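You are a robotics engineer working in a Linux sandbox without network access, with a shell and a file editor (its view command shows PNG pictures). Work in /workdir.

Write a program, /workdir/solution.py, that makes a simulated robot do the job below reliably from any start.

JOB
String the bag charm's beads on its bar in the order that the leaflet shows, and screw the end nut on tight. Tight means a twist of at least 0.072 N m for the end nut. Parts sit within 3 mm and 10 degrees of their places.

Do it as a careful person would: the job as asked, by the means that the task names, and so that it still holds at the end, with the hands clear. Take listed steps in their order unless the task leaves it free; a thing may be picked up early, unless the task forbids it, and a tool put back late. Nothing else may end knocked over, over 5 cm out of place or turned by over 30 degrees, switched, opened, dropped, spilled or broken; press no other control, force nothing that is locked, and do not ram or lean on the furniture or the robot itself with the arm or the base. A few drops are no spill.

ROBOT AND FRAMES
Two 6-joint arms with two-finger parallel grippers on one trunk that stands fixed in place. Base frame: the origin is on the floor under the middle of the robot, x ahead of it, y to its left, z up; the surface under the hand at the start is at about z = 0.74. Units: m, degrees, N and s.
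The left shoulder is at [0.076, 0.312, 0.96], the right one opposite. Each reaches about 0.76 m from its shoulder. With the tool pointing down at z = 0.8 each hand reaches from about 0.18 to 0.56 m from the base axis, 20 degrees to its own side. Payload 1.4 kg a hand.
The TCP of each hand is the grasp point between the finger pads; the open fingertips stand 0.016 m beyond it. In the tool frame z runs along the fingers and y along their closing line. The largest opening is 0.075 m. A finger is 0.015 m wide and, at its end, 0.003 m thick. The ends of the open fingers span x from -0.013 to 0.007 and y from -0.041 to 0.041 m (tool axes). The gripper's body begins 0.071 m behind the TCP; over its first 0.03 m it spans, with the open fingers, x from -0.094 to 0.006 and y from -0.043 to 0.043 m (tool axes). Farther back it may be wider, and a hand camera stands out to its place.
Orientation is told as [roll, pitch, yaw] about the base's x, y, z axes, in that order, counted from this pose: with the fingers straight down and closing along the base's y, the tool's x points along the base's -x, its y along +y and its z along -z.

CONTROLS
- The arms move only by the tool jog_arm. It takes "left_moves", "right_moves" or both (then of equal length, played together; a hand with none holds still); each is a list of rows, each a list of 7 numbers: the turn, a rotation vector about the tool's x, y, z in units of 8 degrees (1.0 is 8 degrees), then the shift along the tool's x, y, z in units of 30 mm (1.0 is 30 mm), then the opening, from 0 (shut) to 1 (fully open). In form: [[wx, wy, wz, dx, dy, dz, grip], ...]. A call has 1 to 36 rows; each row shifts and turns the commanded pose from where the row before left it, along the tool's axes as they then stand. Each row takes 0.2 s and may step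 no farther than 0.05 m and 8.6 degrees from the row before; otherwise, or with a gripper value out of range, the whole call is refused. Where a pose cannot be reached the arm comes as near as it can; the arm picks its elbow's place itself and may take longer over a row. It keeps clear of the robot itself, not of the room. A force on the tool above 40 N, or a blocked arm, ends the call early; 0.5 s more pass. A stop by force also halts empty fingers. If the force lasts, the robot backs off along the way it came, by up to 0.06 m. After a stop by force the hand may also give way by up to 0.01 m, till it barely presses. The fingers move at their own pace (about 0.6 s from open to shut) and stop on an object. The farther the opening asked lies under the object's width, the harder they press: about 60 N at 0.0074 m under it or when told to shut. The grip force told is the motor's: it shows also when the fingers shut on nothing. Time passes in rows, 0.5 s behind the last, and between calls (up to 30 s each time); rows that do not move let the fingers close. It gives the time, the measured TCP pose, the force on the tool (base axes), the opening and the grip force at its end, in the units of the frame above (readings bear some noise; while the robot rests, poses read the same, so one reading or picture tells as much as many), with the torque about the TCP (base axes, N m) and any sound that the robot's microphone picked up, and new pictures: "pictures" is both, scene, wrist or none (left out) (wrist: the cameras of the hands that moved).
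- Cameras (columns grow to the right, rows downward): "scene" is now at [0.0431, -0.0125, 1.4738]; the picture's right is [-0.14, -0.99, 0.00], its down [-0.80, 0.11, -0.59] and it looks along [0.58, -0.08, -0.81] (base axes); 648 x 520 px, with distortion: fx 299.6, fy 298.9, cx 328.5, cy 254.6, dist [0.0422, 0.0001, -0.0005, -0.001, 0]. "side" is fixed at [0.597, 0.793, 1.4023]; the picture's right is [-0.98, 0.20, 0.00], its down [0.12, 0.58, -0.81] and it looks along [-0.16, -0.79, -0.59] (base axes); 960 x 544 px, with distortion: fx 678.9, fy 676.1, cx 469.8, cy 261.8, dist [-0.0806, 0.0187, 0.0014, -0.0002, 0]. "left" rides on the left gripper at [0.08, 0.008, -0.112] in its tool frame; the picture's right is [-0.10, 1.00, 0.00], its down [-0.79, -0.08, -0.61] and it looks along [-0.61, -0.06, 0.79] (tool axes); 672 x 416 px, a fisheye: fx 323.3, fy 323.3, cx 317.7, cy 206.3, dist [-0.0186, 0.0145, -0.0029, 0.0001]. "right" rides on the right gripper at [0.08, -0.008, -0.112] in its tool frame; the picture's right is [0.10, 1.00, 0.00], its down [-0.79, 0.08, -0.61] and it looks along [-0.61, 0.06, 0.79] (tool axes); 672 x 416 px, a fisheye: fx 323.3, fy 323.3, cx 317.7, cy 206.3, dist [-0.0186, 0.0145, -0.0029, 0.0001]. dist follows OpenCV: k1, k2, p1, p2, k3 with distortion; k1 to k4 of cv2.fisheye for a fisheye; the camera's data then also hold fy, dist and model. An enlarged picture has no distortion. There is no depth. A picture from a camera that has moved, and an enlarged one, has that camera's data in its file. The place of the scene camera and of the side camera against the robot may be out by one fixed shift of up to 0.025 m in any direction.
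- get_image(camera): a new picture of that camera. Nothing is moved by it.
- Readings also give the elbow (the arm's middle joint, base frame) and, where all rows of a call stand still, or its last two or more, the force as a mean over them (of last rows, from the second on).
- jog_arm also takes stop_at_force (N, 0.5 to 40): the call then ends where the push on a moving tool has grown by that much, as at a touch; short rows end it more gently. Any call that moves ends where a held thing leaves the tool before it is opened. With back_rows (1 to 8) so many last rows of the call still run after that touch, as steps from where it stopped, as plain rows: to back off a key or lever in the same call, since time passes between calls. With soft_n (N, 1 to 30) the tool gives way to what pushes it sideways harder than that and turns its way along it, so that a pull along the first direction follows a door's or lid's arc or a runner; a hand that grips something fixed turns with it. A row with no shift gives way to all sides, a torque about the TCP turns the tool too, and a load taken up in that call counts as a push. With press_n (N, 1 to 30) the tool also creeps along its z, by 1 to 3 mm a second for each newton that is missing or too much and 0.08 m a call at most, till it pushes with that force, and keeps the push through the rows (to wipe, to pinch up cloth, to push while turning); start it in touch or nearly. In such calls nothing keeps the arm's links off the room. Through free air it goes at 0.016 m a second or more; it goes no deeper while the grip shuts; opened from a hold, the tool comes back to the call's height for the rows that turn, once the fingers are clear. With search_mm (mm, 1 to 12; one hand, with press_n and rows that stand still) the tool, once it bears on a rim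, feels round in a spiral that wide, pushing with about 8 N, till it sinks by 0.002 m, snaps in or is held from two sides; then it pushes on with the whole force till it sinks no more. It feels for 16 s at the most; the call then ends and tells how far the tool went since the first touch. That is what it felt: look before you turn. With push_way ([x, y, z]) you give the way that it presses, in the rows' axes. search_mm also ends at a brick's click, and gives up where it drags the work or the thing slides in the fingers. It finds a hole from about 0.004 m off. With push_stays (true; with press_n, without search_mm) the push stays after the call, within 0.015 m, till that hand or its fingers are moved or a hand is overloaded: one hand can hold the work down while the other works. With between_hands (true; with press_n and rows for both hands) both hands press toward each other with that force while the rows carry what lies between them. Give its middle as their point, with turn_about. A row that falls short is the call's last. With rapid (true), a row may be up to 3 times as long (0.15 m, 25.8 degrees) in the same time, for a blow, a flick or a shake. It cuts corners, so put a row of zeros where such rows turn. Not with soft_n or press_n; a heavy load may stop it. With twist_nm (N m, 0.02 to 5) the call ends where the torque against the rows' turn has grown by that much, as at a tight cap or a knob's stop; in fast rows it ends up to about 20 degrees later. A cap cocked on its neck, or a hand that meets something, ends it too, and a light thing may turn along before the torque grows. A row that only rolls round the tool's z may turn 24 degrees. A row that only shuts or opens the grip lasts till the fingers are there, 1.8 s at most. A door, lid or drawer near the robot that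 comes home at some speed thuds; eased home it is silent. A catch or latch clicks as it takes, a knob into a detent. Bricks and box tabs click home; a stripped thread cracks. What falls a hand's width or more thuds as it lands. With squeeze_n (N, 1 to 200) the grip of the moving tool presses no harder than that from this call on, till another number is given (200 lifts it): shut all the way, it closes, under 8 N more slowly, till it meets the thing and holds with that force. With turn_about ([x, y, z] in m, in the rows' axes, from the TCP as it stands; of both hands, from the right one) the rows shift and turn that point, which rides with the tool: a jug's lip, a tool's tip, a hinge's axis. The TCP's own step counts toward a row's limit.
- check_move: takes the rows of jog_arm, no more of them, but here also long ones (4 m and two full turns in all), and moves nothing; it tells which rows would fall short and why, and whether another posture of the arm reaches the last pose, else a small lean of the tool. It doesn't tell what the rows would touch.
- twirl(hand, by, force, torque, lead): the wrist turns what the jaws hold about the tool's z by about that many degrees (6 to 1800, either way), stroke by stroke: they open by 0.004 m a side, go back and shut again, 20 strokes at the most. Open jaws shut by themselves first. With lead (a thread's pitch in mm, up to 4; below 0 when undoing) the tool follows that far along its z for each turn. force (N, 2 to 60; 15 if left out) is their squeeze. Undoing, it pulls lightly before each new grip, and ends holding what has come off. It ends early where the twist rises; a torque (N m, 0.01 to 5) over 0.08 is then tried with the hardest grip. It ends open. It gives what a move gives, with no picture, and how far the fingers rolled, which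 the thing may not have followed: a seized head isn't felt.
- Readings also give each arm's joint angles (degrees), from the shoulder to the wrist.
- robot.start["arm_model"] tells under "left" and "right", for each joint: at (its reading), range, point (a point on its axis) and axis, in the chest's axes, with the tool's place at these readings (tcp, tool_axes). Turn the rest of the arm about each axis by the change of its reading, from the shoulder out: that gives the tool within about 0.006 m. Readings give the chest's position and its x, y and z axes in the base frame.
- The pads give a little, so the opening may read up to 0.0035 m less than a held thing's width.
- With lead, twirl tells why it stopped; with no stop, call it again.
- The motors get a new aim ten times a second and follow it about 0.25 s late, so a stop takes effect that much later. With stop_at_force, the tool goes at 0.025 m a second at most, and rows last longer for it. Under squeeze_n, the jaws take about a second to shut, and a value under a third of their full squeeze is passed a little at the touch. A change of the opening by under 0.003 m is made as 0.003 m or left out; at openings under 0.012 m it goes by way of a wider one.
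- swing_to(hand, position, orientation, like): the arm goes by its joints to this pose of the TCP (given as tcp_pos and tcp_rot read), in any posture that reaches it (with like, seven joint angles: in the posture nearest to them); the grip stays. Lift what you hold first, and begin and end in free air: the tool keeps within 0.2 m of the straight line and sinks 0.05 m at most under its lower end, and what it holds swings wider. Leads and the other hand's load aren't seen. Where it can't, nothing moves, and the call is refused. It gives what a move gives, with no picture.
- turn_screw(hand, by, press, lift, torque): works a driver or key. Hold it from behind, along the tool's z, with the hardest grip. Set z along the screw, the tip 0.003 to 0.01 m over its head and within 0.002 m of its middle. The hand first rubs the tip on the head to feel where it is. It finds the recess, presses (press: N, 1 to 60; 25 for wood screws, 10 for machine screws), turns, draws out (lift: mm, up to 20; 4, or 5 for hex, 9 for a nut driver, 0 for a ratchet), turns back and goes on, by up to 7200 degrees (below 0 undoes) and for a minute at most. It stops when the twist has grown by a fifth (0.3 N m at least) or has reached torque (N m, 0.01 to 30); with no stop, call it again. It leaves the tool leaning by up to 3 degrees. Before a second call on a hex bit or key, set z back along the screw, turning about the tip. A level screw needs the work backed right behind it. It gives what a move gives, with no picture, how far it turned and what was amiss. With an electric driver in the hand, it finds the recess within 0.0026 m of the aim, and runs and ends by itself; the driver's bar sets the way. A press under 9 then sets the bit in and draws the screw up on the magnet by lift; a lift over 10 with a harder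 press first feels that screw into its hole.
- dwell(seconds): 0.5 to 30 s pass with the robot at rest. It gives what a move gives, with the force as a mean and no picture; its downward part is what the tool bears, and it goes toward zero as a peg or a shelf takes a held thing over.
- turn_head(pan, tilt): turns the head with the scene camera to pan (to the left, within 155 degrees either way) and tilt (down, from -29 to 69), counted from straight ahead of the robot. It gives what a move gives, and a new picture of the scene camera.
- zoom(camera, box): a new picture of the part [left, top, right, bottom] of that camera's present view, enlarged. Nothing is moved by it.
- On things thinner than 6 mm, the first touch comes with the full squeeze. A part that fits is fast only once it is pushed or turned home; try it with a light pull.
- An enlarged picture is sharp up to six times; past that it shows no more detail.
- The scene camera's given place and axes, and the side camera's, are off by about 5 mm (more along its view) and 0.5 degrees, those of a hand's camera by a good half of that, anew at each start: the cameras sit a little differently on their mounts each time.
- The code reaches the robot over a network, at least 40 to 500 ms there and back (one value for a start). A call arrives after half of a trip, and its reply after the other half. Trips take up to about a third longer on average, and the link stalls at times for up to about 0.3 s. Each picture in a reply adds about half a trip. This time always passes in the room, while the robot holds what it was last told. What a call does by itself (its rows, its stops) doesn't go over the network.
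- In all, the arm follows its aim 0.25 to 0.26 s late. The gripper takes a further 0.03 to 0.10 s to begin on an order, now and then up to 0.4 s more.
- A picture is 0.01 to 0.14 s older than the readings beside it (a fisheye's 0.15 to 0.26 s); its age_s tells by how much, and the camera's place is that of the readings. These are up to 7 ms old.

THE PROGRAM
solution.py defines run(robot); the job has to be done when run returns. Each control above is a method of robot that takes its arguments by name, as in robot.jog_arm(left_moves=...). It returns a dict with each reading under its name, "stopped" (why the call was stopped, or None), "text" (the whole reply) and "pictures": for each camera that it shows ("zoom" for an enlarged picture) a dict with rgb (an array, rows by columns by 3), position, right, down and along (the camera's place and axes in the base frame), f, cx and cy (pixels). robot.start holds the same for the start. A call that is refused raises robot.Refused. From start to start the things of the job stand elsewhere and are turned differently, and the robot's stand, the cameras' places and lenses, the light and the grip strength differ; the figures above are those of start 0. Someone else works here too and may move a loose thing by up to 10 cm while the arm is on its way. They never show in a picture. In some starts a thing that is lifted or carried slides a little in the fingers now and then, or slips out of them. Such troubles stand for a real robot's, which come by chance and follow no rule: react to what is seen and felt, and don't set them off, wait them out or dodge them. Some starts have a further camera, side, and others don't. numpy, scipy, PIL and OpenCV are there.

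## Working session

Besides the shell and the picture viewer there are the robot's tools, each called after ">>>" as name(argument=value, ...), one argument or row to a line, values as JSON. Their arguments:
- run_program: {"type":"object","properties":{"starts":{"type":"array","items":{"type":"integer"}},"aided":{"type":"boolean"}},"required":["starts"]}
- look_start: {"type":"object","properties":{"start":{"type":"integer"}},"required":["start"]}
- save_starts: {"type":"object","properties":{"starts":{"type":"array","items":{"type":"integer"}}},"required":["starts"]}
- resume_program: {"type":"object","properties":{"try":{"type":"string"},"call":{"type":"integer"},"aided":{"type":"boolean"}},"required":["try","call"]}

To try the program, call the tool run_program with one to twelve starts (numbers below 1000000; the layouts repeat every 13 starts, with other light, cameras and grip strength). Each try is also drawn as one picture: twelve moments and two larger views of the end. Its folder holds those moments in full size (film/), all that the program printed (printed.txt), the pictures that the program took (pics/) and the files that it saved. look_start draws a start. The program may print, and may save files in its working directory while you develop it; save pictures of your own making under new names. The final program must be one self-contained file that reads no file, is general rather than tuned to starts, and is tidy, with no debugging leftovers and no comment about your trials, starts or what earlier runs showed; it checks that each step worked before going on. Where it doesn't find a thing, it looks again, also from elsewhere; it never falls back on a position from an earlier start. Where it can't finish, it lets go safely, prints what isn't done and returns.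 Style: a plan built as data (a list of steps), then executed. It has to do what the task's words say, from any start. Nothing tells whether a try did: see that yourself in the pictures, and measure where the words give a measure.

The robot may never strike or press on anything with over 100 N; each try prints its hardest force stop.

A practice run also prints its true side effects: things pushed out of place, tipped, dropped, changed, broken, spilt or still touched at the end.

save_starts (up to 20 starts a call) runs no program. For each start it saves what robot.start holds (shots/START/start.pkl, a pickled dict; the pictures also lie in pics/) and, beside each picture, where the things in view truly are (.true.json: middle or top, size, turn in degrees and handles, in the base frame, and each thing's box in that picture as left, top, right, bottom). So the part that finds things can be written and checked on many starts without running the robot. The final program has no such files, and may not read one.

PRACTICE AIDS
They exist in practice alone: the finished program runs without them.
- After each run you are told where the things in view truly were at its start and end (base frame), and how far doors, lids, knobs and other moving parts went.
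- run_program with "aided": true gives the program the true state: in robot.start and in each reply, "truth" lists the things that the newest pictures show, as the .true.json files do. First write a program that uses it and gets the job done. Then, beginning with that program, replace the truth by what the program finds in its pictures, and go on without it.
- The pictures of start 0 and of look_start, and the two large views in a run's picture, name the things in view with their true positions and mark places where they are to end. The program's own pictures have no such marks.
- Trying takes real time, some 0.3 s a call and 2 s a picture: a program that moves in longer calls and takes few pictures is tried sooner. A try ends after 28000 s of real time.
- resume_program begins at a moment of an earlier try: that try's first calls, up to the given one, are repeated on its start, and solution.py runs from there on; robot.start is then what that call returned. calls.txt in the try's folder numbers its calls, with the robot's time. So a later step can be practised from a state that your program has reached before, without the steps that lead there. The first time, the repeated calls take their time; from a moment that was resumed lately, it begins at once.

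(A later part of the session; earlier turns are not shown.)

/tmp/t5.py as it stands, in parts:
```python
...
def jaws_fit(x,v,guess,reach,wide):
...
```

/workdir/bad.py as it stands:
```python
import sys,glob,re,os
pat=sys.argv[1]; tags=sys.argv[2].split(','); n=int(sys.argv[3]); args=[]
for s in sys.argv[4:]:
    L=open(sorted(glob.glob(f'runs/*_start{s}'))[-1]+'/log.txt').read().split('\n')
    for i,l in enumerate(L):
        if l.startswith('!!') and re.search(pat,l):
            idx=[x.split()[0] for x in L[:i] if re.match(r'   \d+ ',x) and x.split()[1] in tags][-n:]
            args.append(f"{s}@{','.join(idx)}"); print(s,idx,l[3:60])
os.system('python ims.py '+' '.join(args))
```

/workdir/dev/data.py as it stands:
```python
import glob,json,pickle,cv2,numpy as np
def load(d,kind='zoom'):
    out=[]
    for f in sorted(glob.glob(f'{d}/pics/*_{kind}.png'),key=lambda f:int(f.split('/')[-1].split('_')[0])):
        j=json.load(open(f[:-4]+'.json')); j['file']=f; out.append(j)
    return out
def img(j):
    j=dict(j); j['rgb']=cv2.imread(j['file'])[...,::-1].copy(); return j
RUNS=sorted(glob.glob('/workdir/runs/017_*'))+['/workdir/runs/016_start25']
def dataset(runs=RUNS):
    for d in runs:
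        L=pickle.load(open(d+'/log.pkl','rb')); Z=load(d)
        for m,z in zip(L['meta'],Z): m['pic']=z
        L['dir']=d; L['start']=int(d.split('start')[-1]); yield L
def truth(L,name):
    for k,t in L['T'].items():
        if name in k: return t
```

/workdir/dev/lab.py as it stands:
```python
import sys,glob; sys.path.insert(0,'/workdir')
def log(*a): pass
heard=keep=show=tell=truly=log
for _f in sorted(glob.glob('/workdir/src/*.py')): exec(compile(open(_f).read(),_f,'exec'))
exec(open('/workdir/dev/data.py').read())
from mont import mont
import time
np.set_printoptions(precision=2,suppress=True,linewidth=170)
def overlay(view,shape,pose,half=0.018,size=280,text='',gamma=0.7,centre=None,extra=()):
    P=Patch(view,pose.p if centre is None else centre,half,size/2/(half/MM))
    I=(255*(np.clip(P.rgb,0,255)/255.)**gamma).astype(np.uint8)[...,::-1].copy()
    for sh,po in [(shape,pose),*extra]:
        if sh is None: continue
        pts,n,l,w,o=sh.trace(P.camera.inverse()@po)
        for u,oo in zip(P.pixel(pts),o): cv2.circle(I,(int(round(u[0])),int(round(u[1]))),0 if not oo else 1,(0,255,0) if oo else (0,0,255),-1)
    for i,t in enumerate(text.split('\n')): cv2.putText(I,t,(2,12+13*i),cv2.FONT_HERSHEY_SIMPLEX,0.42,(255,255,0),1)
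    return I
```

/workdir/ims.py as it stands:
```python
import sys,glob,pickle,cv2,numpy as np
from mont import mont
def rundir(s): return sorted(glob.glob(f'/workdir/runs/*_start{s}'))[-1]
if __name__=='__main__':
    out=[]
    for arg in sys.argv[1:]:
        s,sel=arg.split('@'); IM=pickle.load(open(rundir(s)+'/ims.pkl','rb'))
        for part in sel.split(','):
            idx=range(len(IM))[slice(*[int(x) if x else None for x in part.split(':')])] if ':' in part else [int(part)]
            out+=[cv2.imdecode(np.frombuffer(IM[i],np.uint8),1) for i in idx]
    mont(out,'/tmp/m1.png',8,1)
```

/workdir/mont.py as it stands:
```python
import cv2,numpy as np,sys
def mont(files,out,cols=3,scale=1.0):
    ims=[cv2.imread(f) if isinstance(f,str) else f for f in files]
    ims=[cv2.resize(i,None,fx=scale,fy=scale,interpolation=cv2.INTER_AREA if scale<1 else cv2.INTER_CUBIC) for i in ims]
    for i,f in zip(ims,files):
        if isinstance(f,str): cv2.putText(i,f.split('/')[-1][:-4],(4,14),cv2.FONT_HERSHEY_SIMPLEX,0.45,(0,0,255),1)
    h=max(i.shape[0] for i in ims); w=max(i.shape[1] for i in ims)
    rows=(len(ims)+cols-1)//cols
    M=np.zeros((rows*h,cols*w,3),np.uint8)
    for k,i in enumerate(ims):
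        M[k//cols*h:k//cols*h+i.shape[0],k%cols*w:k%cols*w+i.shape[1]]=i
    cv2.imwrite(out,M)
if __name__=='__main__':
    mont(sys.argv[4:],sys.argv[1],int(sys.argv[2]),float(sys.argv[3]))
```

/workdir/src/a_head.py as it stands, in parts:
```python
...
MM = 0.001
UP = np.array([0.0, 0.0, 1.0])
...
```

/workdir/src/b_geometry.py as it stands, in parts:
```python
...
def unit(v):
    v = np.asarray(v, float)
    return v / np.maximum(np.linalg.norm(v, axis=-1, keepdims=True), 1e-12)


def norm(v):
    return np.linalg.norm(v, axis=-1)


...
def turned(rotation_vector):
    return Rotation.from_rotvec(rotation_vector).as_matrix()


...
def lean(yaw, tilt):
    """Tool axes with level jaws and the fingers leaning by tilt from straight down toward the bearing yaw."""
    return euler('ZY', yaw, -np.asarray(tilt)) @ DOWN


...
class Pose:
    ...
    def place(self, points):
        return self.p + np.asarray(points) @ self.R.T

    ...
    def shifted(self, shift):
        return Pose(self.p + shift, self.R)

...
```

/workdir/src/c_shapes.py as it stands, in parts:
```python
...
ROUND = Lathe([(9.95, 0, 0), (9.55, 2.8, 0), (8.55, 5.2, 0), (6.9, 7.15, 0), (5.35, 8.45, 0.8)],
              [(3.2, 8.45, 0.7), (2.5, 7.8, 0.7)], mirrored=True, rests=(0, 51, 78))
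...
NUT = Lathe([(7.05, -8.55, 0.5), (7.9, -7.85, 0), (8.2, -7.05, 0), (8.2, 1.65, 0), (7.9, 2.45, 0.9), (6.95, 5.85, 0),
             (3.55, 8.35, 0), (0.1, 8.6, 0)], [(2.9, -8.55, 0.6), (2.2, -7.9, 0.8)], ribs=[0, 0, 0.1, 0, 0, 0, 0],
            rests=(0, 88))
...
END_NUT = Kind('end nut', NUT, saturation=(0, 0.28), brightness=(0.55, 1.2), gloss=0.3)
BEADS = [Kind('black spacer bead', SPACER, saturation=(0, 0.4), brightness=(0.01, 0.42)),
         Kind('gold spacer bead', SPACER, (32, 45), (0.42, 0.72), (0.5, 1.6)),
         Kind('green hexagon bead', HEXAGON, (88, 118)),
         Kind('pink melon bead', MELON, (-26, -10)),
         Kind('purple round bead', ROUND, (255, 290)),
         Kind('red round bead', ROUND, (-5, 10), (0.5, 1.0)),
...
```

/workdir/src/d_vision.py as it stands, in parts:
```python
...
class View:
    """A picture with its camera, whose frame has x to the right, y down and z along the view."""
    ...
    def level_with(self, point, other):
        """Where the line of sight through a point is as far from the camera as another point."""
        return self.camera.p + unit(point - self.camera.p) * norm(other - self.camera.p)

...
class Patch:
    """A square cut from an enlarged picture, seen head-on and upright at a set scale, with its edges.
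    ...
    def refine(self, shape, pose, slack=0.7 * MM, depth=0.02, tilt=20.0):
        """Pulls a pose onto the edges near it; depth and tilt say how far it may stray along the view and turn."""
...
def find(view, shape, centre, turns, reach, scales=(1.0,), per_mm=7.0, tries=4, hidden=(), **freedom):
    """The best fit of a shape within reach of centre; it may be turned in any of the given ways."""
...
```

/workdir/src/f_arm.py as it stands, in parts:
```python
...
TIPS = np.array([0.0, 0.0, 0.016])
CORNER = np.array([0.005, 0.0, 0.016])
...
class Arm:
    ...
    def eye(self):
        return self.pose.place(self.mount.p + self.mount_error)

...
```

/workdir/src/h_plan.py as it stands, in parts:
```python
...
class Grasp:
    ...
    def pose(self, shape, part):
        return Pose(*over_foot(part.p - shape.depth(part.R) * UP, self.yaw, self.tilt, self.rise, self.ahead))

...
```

View /tmp/m1.png

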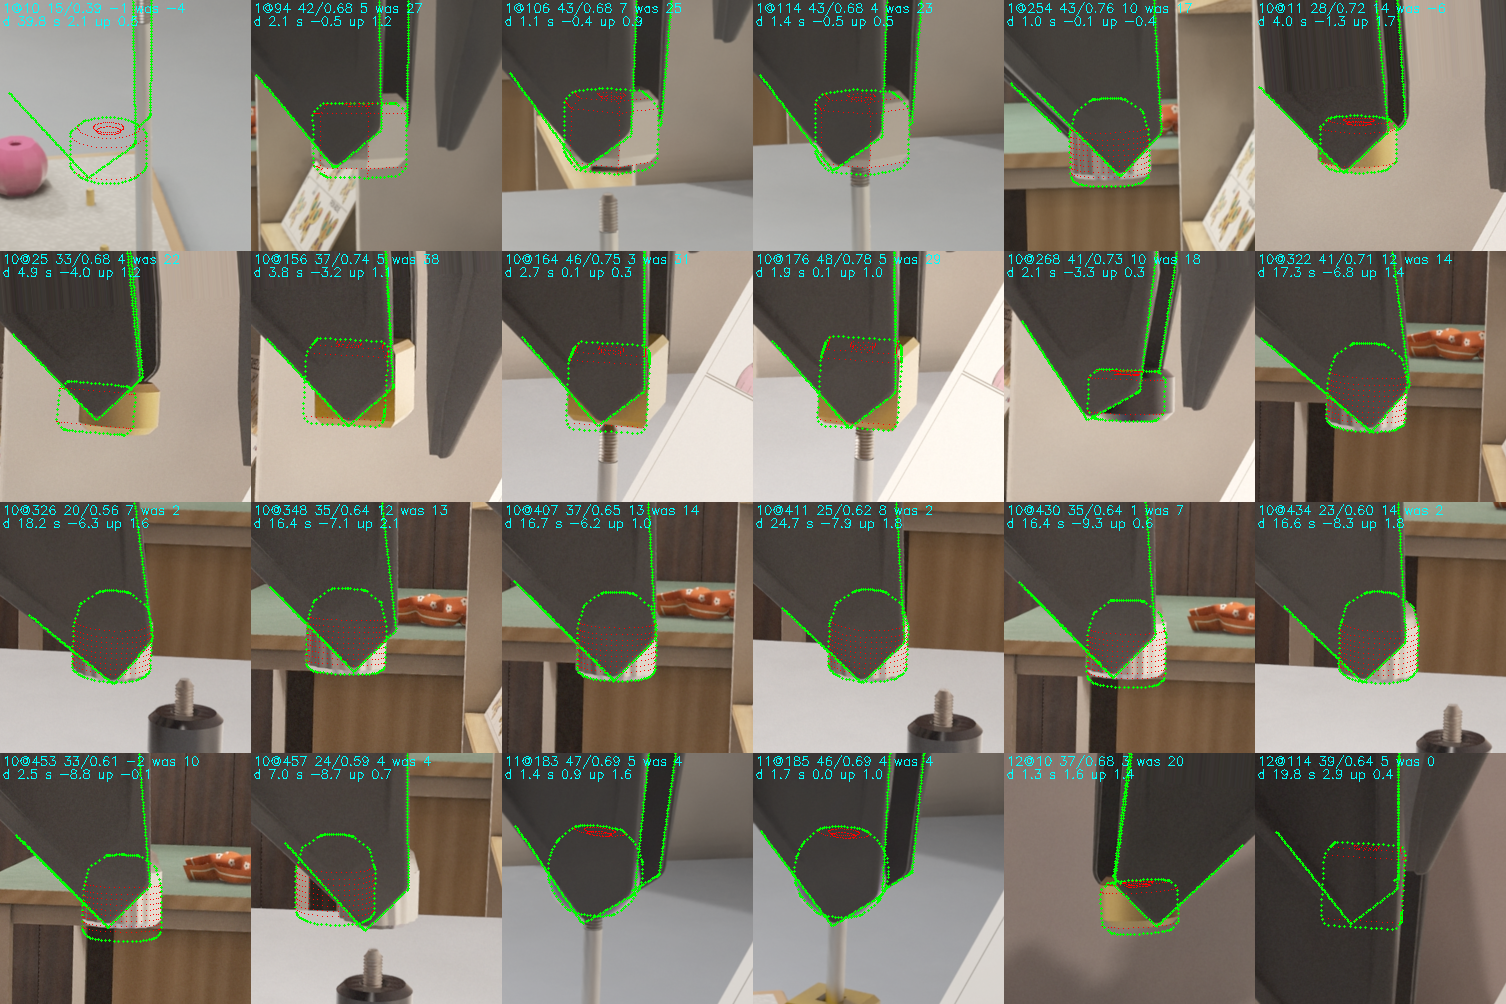

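```bash
cd /workdir && cat > /tmp/t6.py <<'E'
exec(open('/workdir/dev/lab.py').read())
R=pickle.load(open('dev/nuts.pkl','rb')); rng=np.random.default_rng(0)
offs=np.arange(-12,13,2); C=[]
for r in R:
    if r['score']<30: continue
    v=View(img(r['pic']),Pose(*r['cam'])); ray=unit(r['p']-v.camera.p)
    P=Patch(v,r['p'],0.018,7.0); row=[]
    for o in offs:
        p=r['p']+o*MM*ray
        row.append(max(P.refine(NUT,Pose(p+P.camera.R@[a,b,0]*MM,r['R']),0.4*MM,depth=0.05*MM,tilt=2).score for a,b in ((0,0),(.5,-.5),(-.5,-.5),(0,.5))))
    C.append((r['d'][-2:],r['e'],row))
pickle.dump(C,open('/tmp/C.pkl','wb'))
print('     ',' '.join(f'{o:3d}' for o in offs))
for s in sorted({c[0] for c in C}):
    for sel,n in ((lambda e:e>2.5,'far'),(lambda e:e<=2.5,'ok ')):
        A=[c[2] for c in C if c[0]==s and sel(c[1])]
        if A: print(s,n,' '.join(f'{x:3.0f}' for x in np.mean(A,0)),len(A))
for lam in 0,.3,.5,.7,1:
    b=np.array([offs[np.argmax(np.array(c[2])-lam*offs)] for c in C]); print(lam,np.quantile(b,[0,.05,.25,.5,.75,.95,1]),b.std().round(1))
E
python /tmp/t6.py
```

```text
      -12 -10  -8  -6  -4  -2   0   2   4   6   8  10  12
10 far   1   5   9  14  19  26  27  23  28  24  21  20  19 1
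10 ok   15  21  27  27  24  27  30  29  24  23  21  18  15 19
11 ok    9  12  16  22  28  31  29  25  23  23  23  23  19 24
12 far  11  15  20  26  32  26  26  32  35  28  21  21  21 1
12 ok   10  12  15  21  28  32  30  27  26  28  26  24  22 23
t1 far   9   9  11  14  19  25  26  26  28  28  26  26  24 4
t1 ok   11  14  21  24  24  28  30  27  25  26  24  19  17 18
t2 far   5   7  10  15  23  25  22  25  27  25  22  18  16 2
t2 ok   12  14  16  24  31  32  30  31  29  29  25  24  21 22
t4 far  12  14  17  20  25  29  28  25  27  30  30  25  22 8
t4 ok   10  12  15  20  26  30  31  28  24  24  23  23  20 16
t5 far  14  16  20  27  35  33  28  33  37  31  22  20  23 1
t5 ok   13  16  22  27  29  29  30  28  27  26  26  23  20 23
t6 ok   13  16  19  24  28  29  27  25  27  25  25  24  21 24
t8 ok   12  15  20  28  35  32  27  29  29  26  22  19  19 24
t9 ok   15  18  25  32  34  32  32  31  29  27  24  26  26 24
0 [-8.  -6.  -4.  -2.   0.   4.7 10. ] 3.4
0.3 [-8.  -6.  -4.  -2.  -0.5  0.7  6. ] 2.7
0.5 [-8. -8. -4. -2. -2.  0.  6.] 2.5
0.7 [-8. -8. -4. -4. -2.  0.  4.] 2.3
1 [-8. -8. -6. -4. -2.  0.  4.] 2.3
```

```bash
cd /workdir && sed -n '/===== nut/,$p' runs/022_start10/log.txt | grep -B14 'could not get down' | cut -c1-120; python bad.py "get down" fol,rec 8 10
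```

```text
  now T[455, -223, 748]|87
 grasp left -65.97 45 0 0 0.22 False
   289 rec 28/0.57 True
 seen [ -3.2  12.6 -13.3] 81.39 T[455, -223, 748]|87
 grasp left -60.74 45 0 0 -1.32 False
   290 fol 20/0.48 [ 7.4 -1.5 -2. ]
   291 fol 24/0.50 [ 1.  -2.2 -0.3]
   292 fol 29/0.53 [ 0.5 -0.9 -0.4]
   293 fol 30/0.54 [ 4.4 -4.7 -2. ]
  miss [ 3.4 -1.4 -4.9]
   294 fol 33/0.57 [ 0.2 -0.6  0.3]
   295 fol 33/0.57 [ 4.8 -6.6 -2.8]
  miss [ 1.6 -1.4 -4.9]
  left [ 0.1 -0.7 -4.8]
!! the fingers could not get down around the end nut
survey gre41 end36 red32 end10 end9 end8 end7
 grasp right -62.29 45 0 0 0.74 False
   296 rec 21/0.45 True
 seen [ 6.5 -3.2 -3.2] 72.2 T[455, -223, 748]|87
 grasp right -61.21 40 0 0 -0.86 False
   297 fol 24/0.46 [-0.7 -2.4 -1.1]
   298 fol 19/0.41 [ 0.5 -1.1  0.2]
   299 fol 37/0.65 [-0.5 -1.2 -0.4]
  miss [-1.2 -1.7 -5.5]
  left [-1.2 -1.7 -5. ]
!! the fingers could not get down around the end nut
10 ['287', '289', '290', '291', '292', '293', '294', '295'] the fingers could not get down around the end nut
10 ['292', '293', '294', '295', '296', '297', '298', '299'] the fingers could not get down around the end nut
```

View /tmp/m1.png

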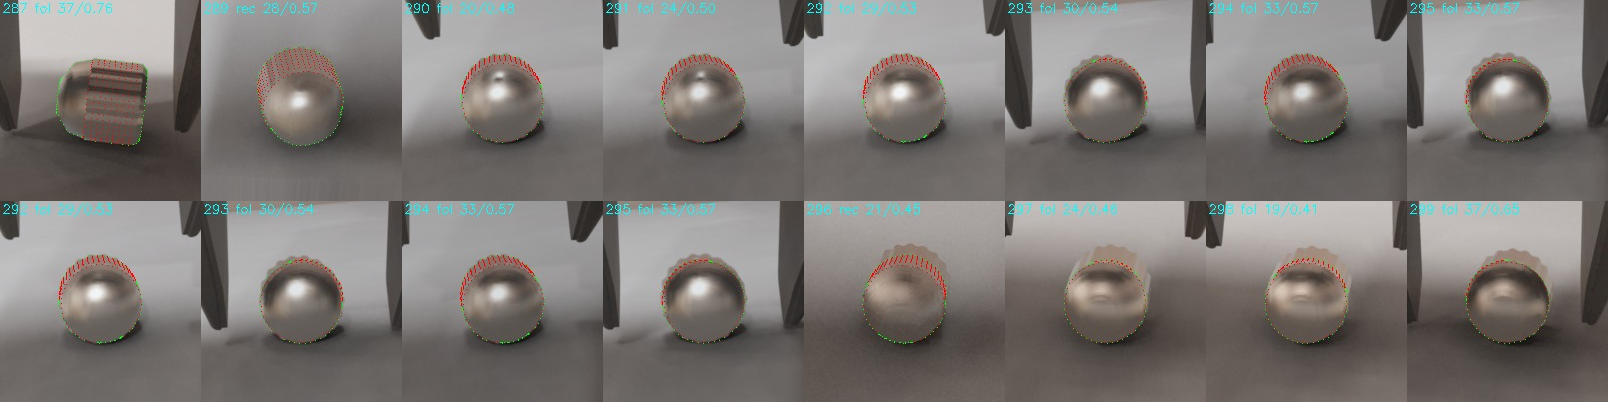

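```bash
cd /workdir && cat > /tmp/t7.py <<'E'
exec(open('/tmp/t5.py').read().split("def part_fit")[0])
def part_fit(x,v,f,front,hold):
    shape=x['kind'].shape; part=f.pose@hold
    ray=f.pose.R@x['tool'].R.T@unit(x['part'].p-x['own'][1].p)
    turns=[turned(UP*np.radians(a))@part.R for a in ((-7,0,7) if shape.sides else (0,))]
    fits=[find(v,shape,part.p+s*MM*ray+0.8*MM*UP,turns,2.4*MM,hidden=[f.pose.place(front)],depth=2*MM,tilt=2.5,tries=3) for s in ((-8,-4,0,4) if x['kind'].gloss else (-4,0,4))]
    def off(g): 
        o=(v.level_with(g.pose.p,part.p)-part.p)/MM; across=unit(np.cross(part.p-v.camera.p,ray)); across*=np.sign(across[2]); return o@ray,o@across
    g=max(fits,key=lambda g:g.score-0.04*off(g)[0]**2-0.6*(off(g)[1]-1)**2)
    return g,*off(g),ray
rng=np.random.default_rng(0); out=[]; R=[]
for x in D:
    if not (x['first'] or x['score']<4.5 or rng.random()<0.15): continue
    v=View(img(x['pic']),x['cam']); guess=(x['tool']@Pose(TIPS,np.eye(3))).shifted(x['guess']-x['part'].p)
    t=time.time(); f,jaws,front,hold=jaws_fit(x,v,guess,0.03,True); g,s,up,ray=part_fit(x,v,f,front,hold); t=time.time()-t
    d=(v.level_with(g.pose.p,x['fit'].p)-x['fit'].p)/MM
    true=x['part'].p+s*MM*unit(x['part'].p-x['own'][1].p); rel=true-x['tool'].place(CORNER); fw=unit(x['tool'].axis*[1,1,0])
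    R.append((x['s'],x['i'],x['kind'].name[:3],f.score,f.outline,g.score,x['score'],norm(d),s,up,t,rel@fw/MM,(rel[2]-x['kind'].shape.top)/MM))
    if norm(d)>1.0 and (x['s'],x['kind'])!=(10,END_NUT) or g.score<3: out.append(overlay(v,jaws,f.pose,0.02,250,f"{x['s']}@{x['i']} {f.score:.0f}/{f.outline:.2f} {g.score:.0f} was {x['score']:.0f}\nd {norm(d):.1f} s {s:.1f} up {up:.1f}",centre=f.pose.p+0.004*UP,extra=[(x['kind'].shape,g.pose)]))
print(len(R),len(out))
for k in sorted({r[2] for r in R}):
    A=np.array([r[3:] for r in R if r[2]==k]); q=lambda c:np.quantile(A[:,c],[.1,.5,.9]).round(1); print(k,len(A),'part',np.quantile(A[:,2],[0,.5]).round(),'d',q(4),'s',q(5),'up',q(6),'t',A[:,7].mean().round(2),'ahead',q(8),'foot',q(9))
mont(out[:24],'/tmp/m1.png',6,1)
E
python /tmp/t7.py
```

```text
169 17
bla 23 part [ 6. 14.] d [0.  0.1 0.8] s [-1.3  0.9  1.8] up [0.5 1.5 2.1] t 0.22 ahead [-4.9  0.2  3. ] foot [-3.7 -3.  -2.2]
end 25 part [ 6. 14.] d [ 0.1  0.9 17. ] s [-7.9 -5.8  0.9] up [0.4 1.5 2.5] t 0.3 ahead [-1.1  0.4  2.9] foot [-4.4 -3.4 -2.5]
gol 23 part [-0. 15.] d [0.  0.1 0.3] s [-0.8  0.7  1.7] up [0.3 1.2 2.5] t 0.21 ahead [-2.3 -1.2  1. ] foot [-4.1 -2.8 -2.3]
pin 18 part [12. 23.] d [0.  0.1 0.5] s [-0.6  0.4  2.5] up [0.4 1.  2.4] t 0.25 ahead [-3.9 -1.8  1.4] foot [-4.1 -3.3 -2.5]
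pur 26 part [0. 9.] d [0.  0.2 3.8] s [-2.8 -0.8  1.1] up [-0.1  1.4  2.7] t 0.24 ahead [-6.7 -4.   0.8] foot [-4.4 -2.8 -0.7]
tea 17 part [ 6. 10.] d [0.1 0.1 0.4] s [-3.  -0.8  1.6] up [0.6 1.4 2.3] t 0.21 ahead [-7.8 -5.2  0.7] foot [-4.2 -3.3 -2.5]
whi 19 part [15. 27.] d [0.  0.1 0.3] s [-1.1  0.4  1.9] up [1.  1.1 2.2] t 0.23 ahead [-2.2 -1.   1.6] foot [-5.7 -2.8 -2.4]
yel 18 part [ 6. 31.] d [0.  0.  0.9] s [-1.3  0.6  1.6] up [0.7 1.1 2.4] t 0.24 ahead [-2.8 -0.2  1.6] foot [-3.6 -2.8 -2.3]
```

View /tmp/m1.png

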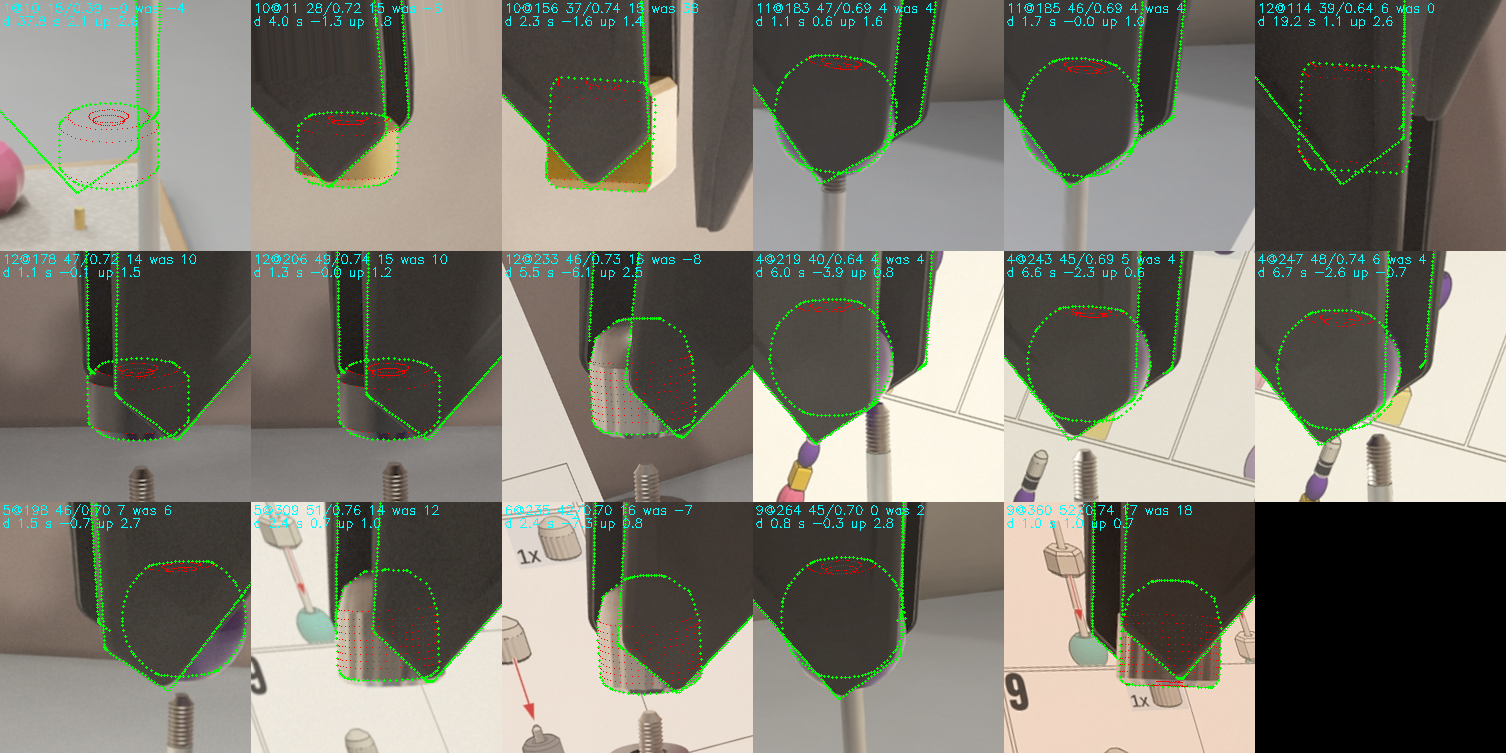

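```bash
cd /workdir && python - <<'E'
exec(open('/workdir/dev/lab.py').read())
import re
out=[]
for d in sorted(glob.glob('runs/022*')):
    L=open(d+'/log.txt').read().split('\n'); M=pickle.load(open(d+'/meta.pkl','rb')); Z=load(d); job='';row=[]
    for i,l in enumerate(L):
        if l.startswith('====='): job=l[6:9]
        if l.startswith(' grasp'): g=l.split()
        if l.startswith('  left') and 'hold' in L[i+1] and g[-1]=='True':
            f=lambda s:np.array([float(x) for x in re.findall(r'-?\d+\.?\d*',s.split('[',1)[1])][:3])
            R=lean(float(g[2]),float(g[3])); fw=unit(R[:,2]*[1,1,0]); h=R@(f(L[i+1])*MM-CORNER)
            row.append(f"{job}:{h@fw/MM+float(g[5]):.0f}({f(l)@fw:.0f})")
            if job in('tea','pur') and h@fw<-0.004 and len(out)<16:
                n=int(L[i+1].split()[0])
                for k in n-1,n:
                    m=M[k]; v=View(img(Z[m['n']]),Pose(*m['cam'])); out.append(overlay(v,ROUND,Pose(m['p'],m['R']),0.015,250,f"{d[-2:]}@{k} {m['tag']} {m['score']:.0f} {norm(m['p']-v.camera.p)/MM:.0f}"))
    print(d[-7:],' '.join(row))
mont(out,'/tmp/m1.png',6,1)
E
```

```text
_start1 gol:-3(-2) gol:0(0) tea:-5(-1) whi:-0(1) pin:-0(-0) yel:0(0) pur:-4(-2) bla:-3(-1) nut:-2(1)
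start10 gol:-1(-2) gol:1(2) tea:-7(-2) whi:-2(-0) pin:-1(-2) yel:-1(-2) pur:-6(-2) pur:0(1) bla:1(1) nut:-1(-1) nut:-2(-1) nut:-0(-1) nut:1(2) nut:2(2)
start11 gol:-2(-1) tea:-4(-2) whi:-2(-1) pin:-3(-2) yel:-2(-0) pur:-5(-3) bla:-6(-3) nut:4(-1)
start12 gol:-1(-1) tea:-1(1) whi:2(1) pin:-3(-2) yel:-4(-1) yel:2(3) pur:-3(1) bla:1(1) nut:0(-0) nut:2(1)
_start2 gol:1(0) tea:1(1) whi:-1(-0) pin:-2(-2) yel:-1(-1) pur:5(1) bla:-1(-1) nut:4(0)
_start4 gol:-2(-1) tea:-7(1) whi:-2(-1) pin:-3(-1) yel:-3(-0) pur:-3(-1) pur:-4(0) bla:0(-0) nut:-2(1)
_start5 gol:-3(-2) tea:-2(-1) whi:-1(-1) pin:-3(-1) yel:-3(-1) pur:-7(-1) pur:-1(2) bla:0(-0) nut:-1(2)
_start6 gol:-2(-1) tea:-3(1) whi:-2(-2) pin:1(0) yel:1(1) pur:-2(1) bla:-2(-2) nut:-0(-1) nut:-0(0)
_start8 gol:-3(-2) tea:-6(-2) whi:0(2) pin:-4(-2) yel:-2(-2) pur:-6(-1) bla:3(1) nut:-2(-1)
_start9 gol:-5(-2) tea:-5(-1) whi:-3(-1) pin:-2(-1) yel:-5(-2) pur:-2(-2) pur:-2(1) bla:-2(-1) nut:-5(-2)
```

View /tmp/m1.png

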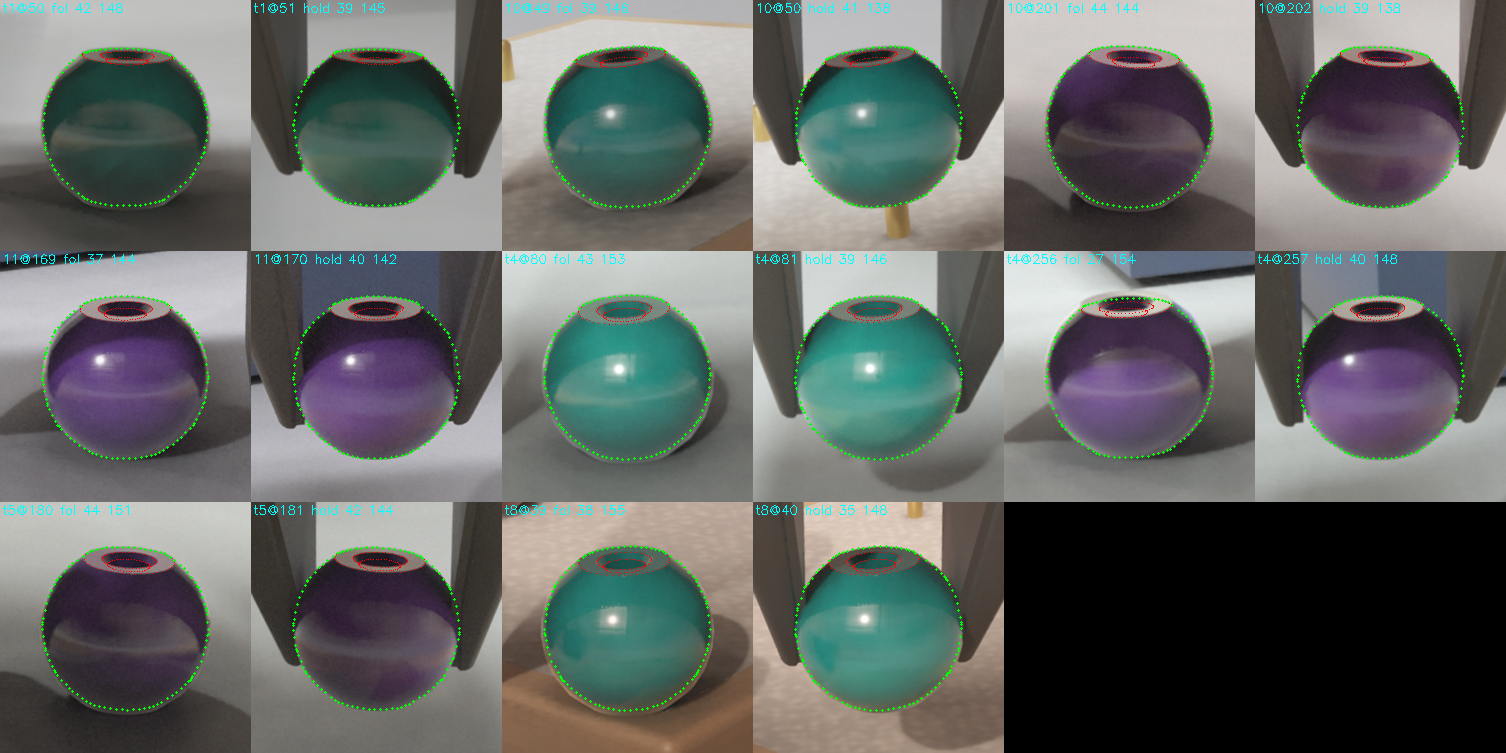

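```bash
cd /workdir && cat > /tmp/t8.py <<'E'
exec(open('/workdir/dev/lab.py').read())
KIND={k.name[:3]:k for k in BEADS}; KIND['nut']=END_NUT
offs=np.arange(-10,7,2); C=[]
for d in sorted(glob.glob('runs/02[12]*')):
    try: M=pickle.load(open(d+'/meta.pkl','rb'))
    except Exception: continue
    Z=load(d)
    for i,m in enumerate(M[:-1]):
        if m['tag']=='fol' and M[i+1]['tag']=='hold':
            sh=KIND[m['job'][:3]].shape; h=M[i+1]
            v=View(img(Z[m['n']]),Pose(*m['cam'])); ray=unit(m['p']-v.camera.p); r=norm(m['p']-v.camera.p)
            ref=(norm(h['p']-h['cam'][0])-r)/MM
            P=Patch(v,m['p'],0.022,7.0); row=[]
            for o in offs:
                fs=[P.refine(sh,Pose(m['p']+o*MM*ray+P.camera.R@[a,b,0]*MM,m['R']),0.25*MM,depth=0.3*MM,tilt=4) for a,b in ((0,0),(0,-.4),(0,.4))]
                f=max(fs,key=lambda f:f.score); row.append((f.score,(norm(f.pose.p-v.camera.p)-r)/MM))
            C.append((m['job'][:3],ref,np.array(row)))
pickle.dump(C,open('/tmp/C8.pkl','wb'))
for k in (['tea','pur'],['nut'],['gol','bla'],['whi','yel','pin']):
    c=[x for x in C if x[0] in k]; e=np.array([-x[1] for x in c]); print(k,len(c),'now',np.quantile(e,[.1,.5,.9]).round(1),e.std().round(1))
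    for lam in 0,.5,1,1.5,2,3:
        e=np.array([x[2][np.argmax(x[2][:,0]-lam*x[2][:,1]),1]-x[1] for x in c]); print('   ',lam,np.quantile(e,[.1,.5,.9]).round(1),e.std().round(1))
E
python /tmp/t8.py
```

```text
['tea', 'pur'] 42 now [0.6 3.7 6.6] 2.7
    0 [0.8 3.9 6.7] 2.7
    0.5 [0.4 3.7 6.7] 2.8
    1 [-1.4  1.3  5.7] 2.7
    1.5 [-1.5  1.1  5.7] 2.8
    2 [-2.9  0.5  5.4] 3.2
    3 [-9.3 -3.7  1.6] 4.4
['nut'] 40 now [-3.7  1.6  3.3] 2.9
    0 [-3.7  1.6  4.7] 3.7
    0.5 [-3.7  1.6  3.5] 3.7
    1 [-5.5  1.3  3.1] 4.0
    1.5 [-6.4  1.1  2.7] 4.2
    2 [-10.4  -1.9   2.6] 5.0
    3 [-12.7  -7.4  -3. ] 4.0
['gol', 'bla'] 30 now [0.1 1.3 2.4] 1.1
    0 [0.1 1.4 2.5] 1.1
    0.5 [0.1 1.3 2.5] 1.1
    1 [-0.5  1.3  2.5] 1.4
    1.5 [-0.9  1.2  2.4] 2.2
    2 [-7.8  0.3  1.8] 3.9
    3 [-9.9 -7.6  0.3] 4.2
['whi', 'yel', 'pin'] 44 now [0.8 1.9 2.8] 0.8
    0 [0.8 1.9 2.8] 0.9
    0.5 [0.8 1.9 2.7] 0.8
    1 [0.7 1.8 2.7] 0.8
    1.5 [0.3 1.7 2.7] 1.3
    2 [0.3 1.7 2.7] 1.4
    3 [-3.5  1.3  2.5] 2.8
```

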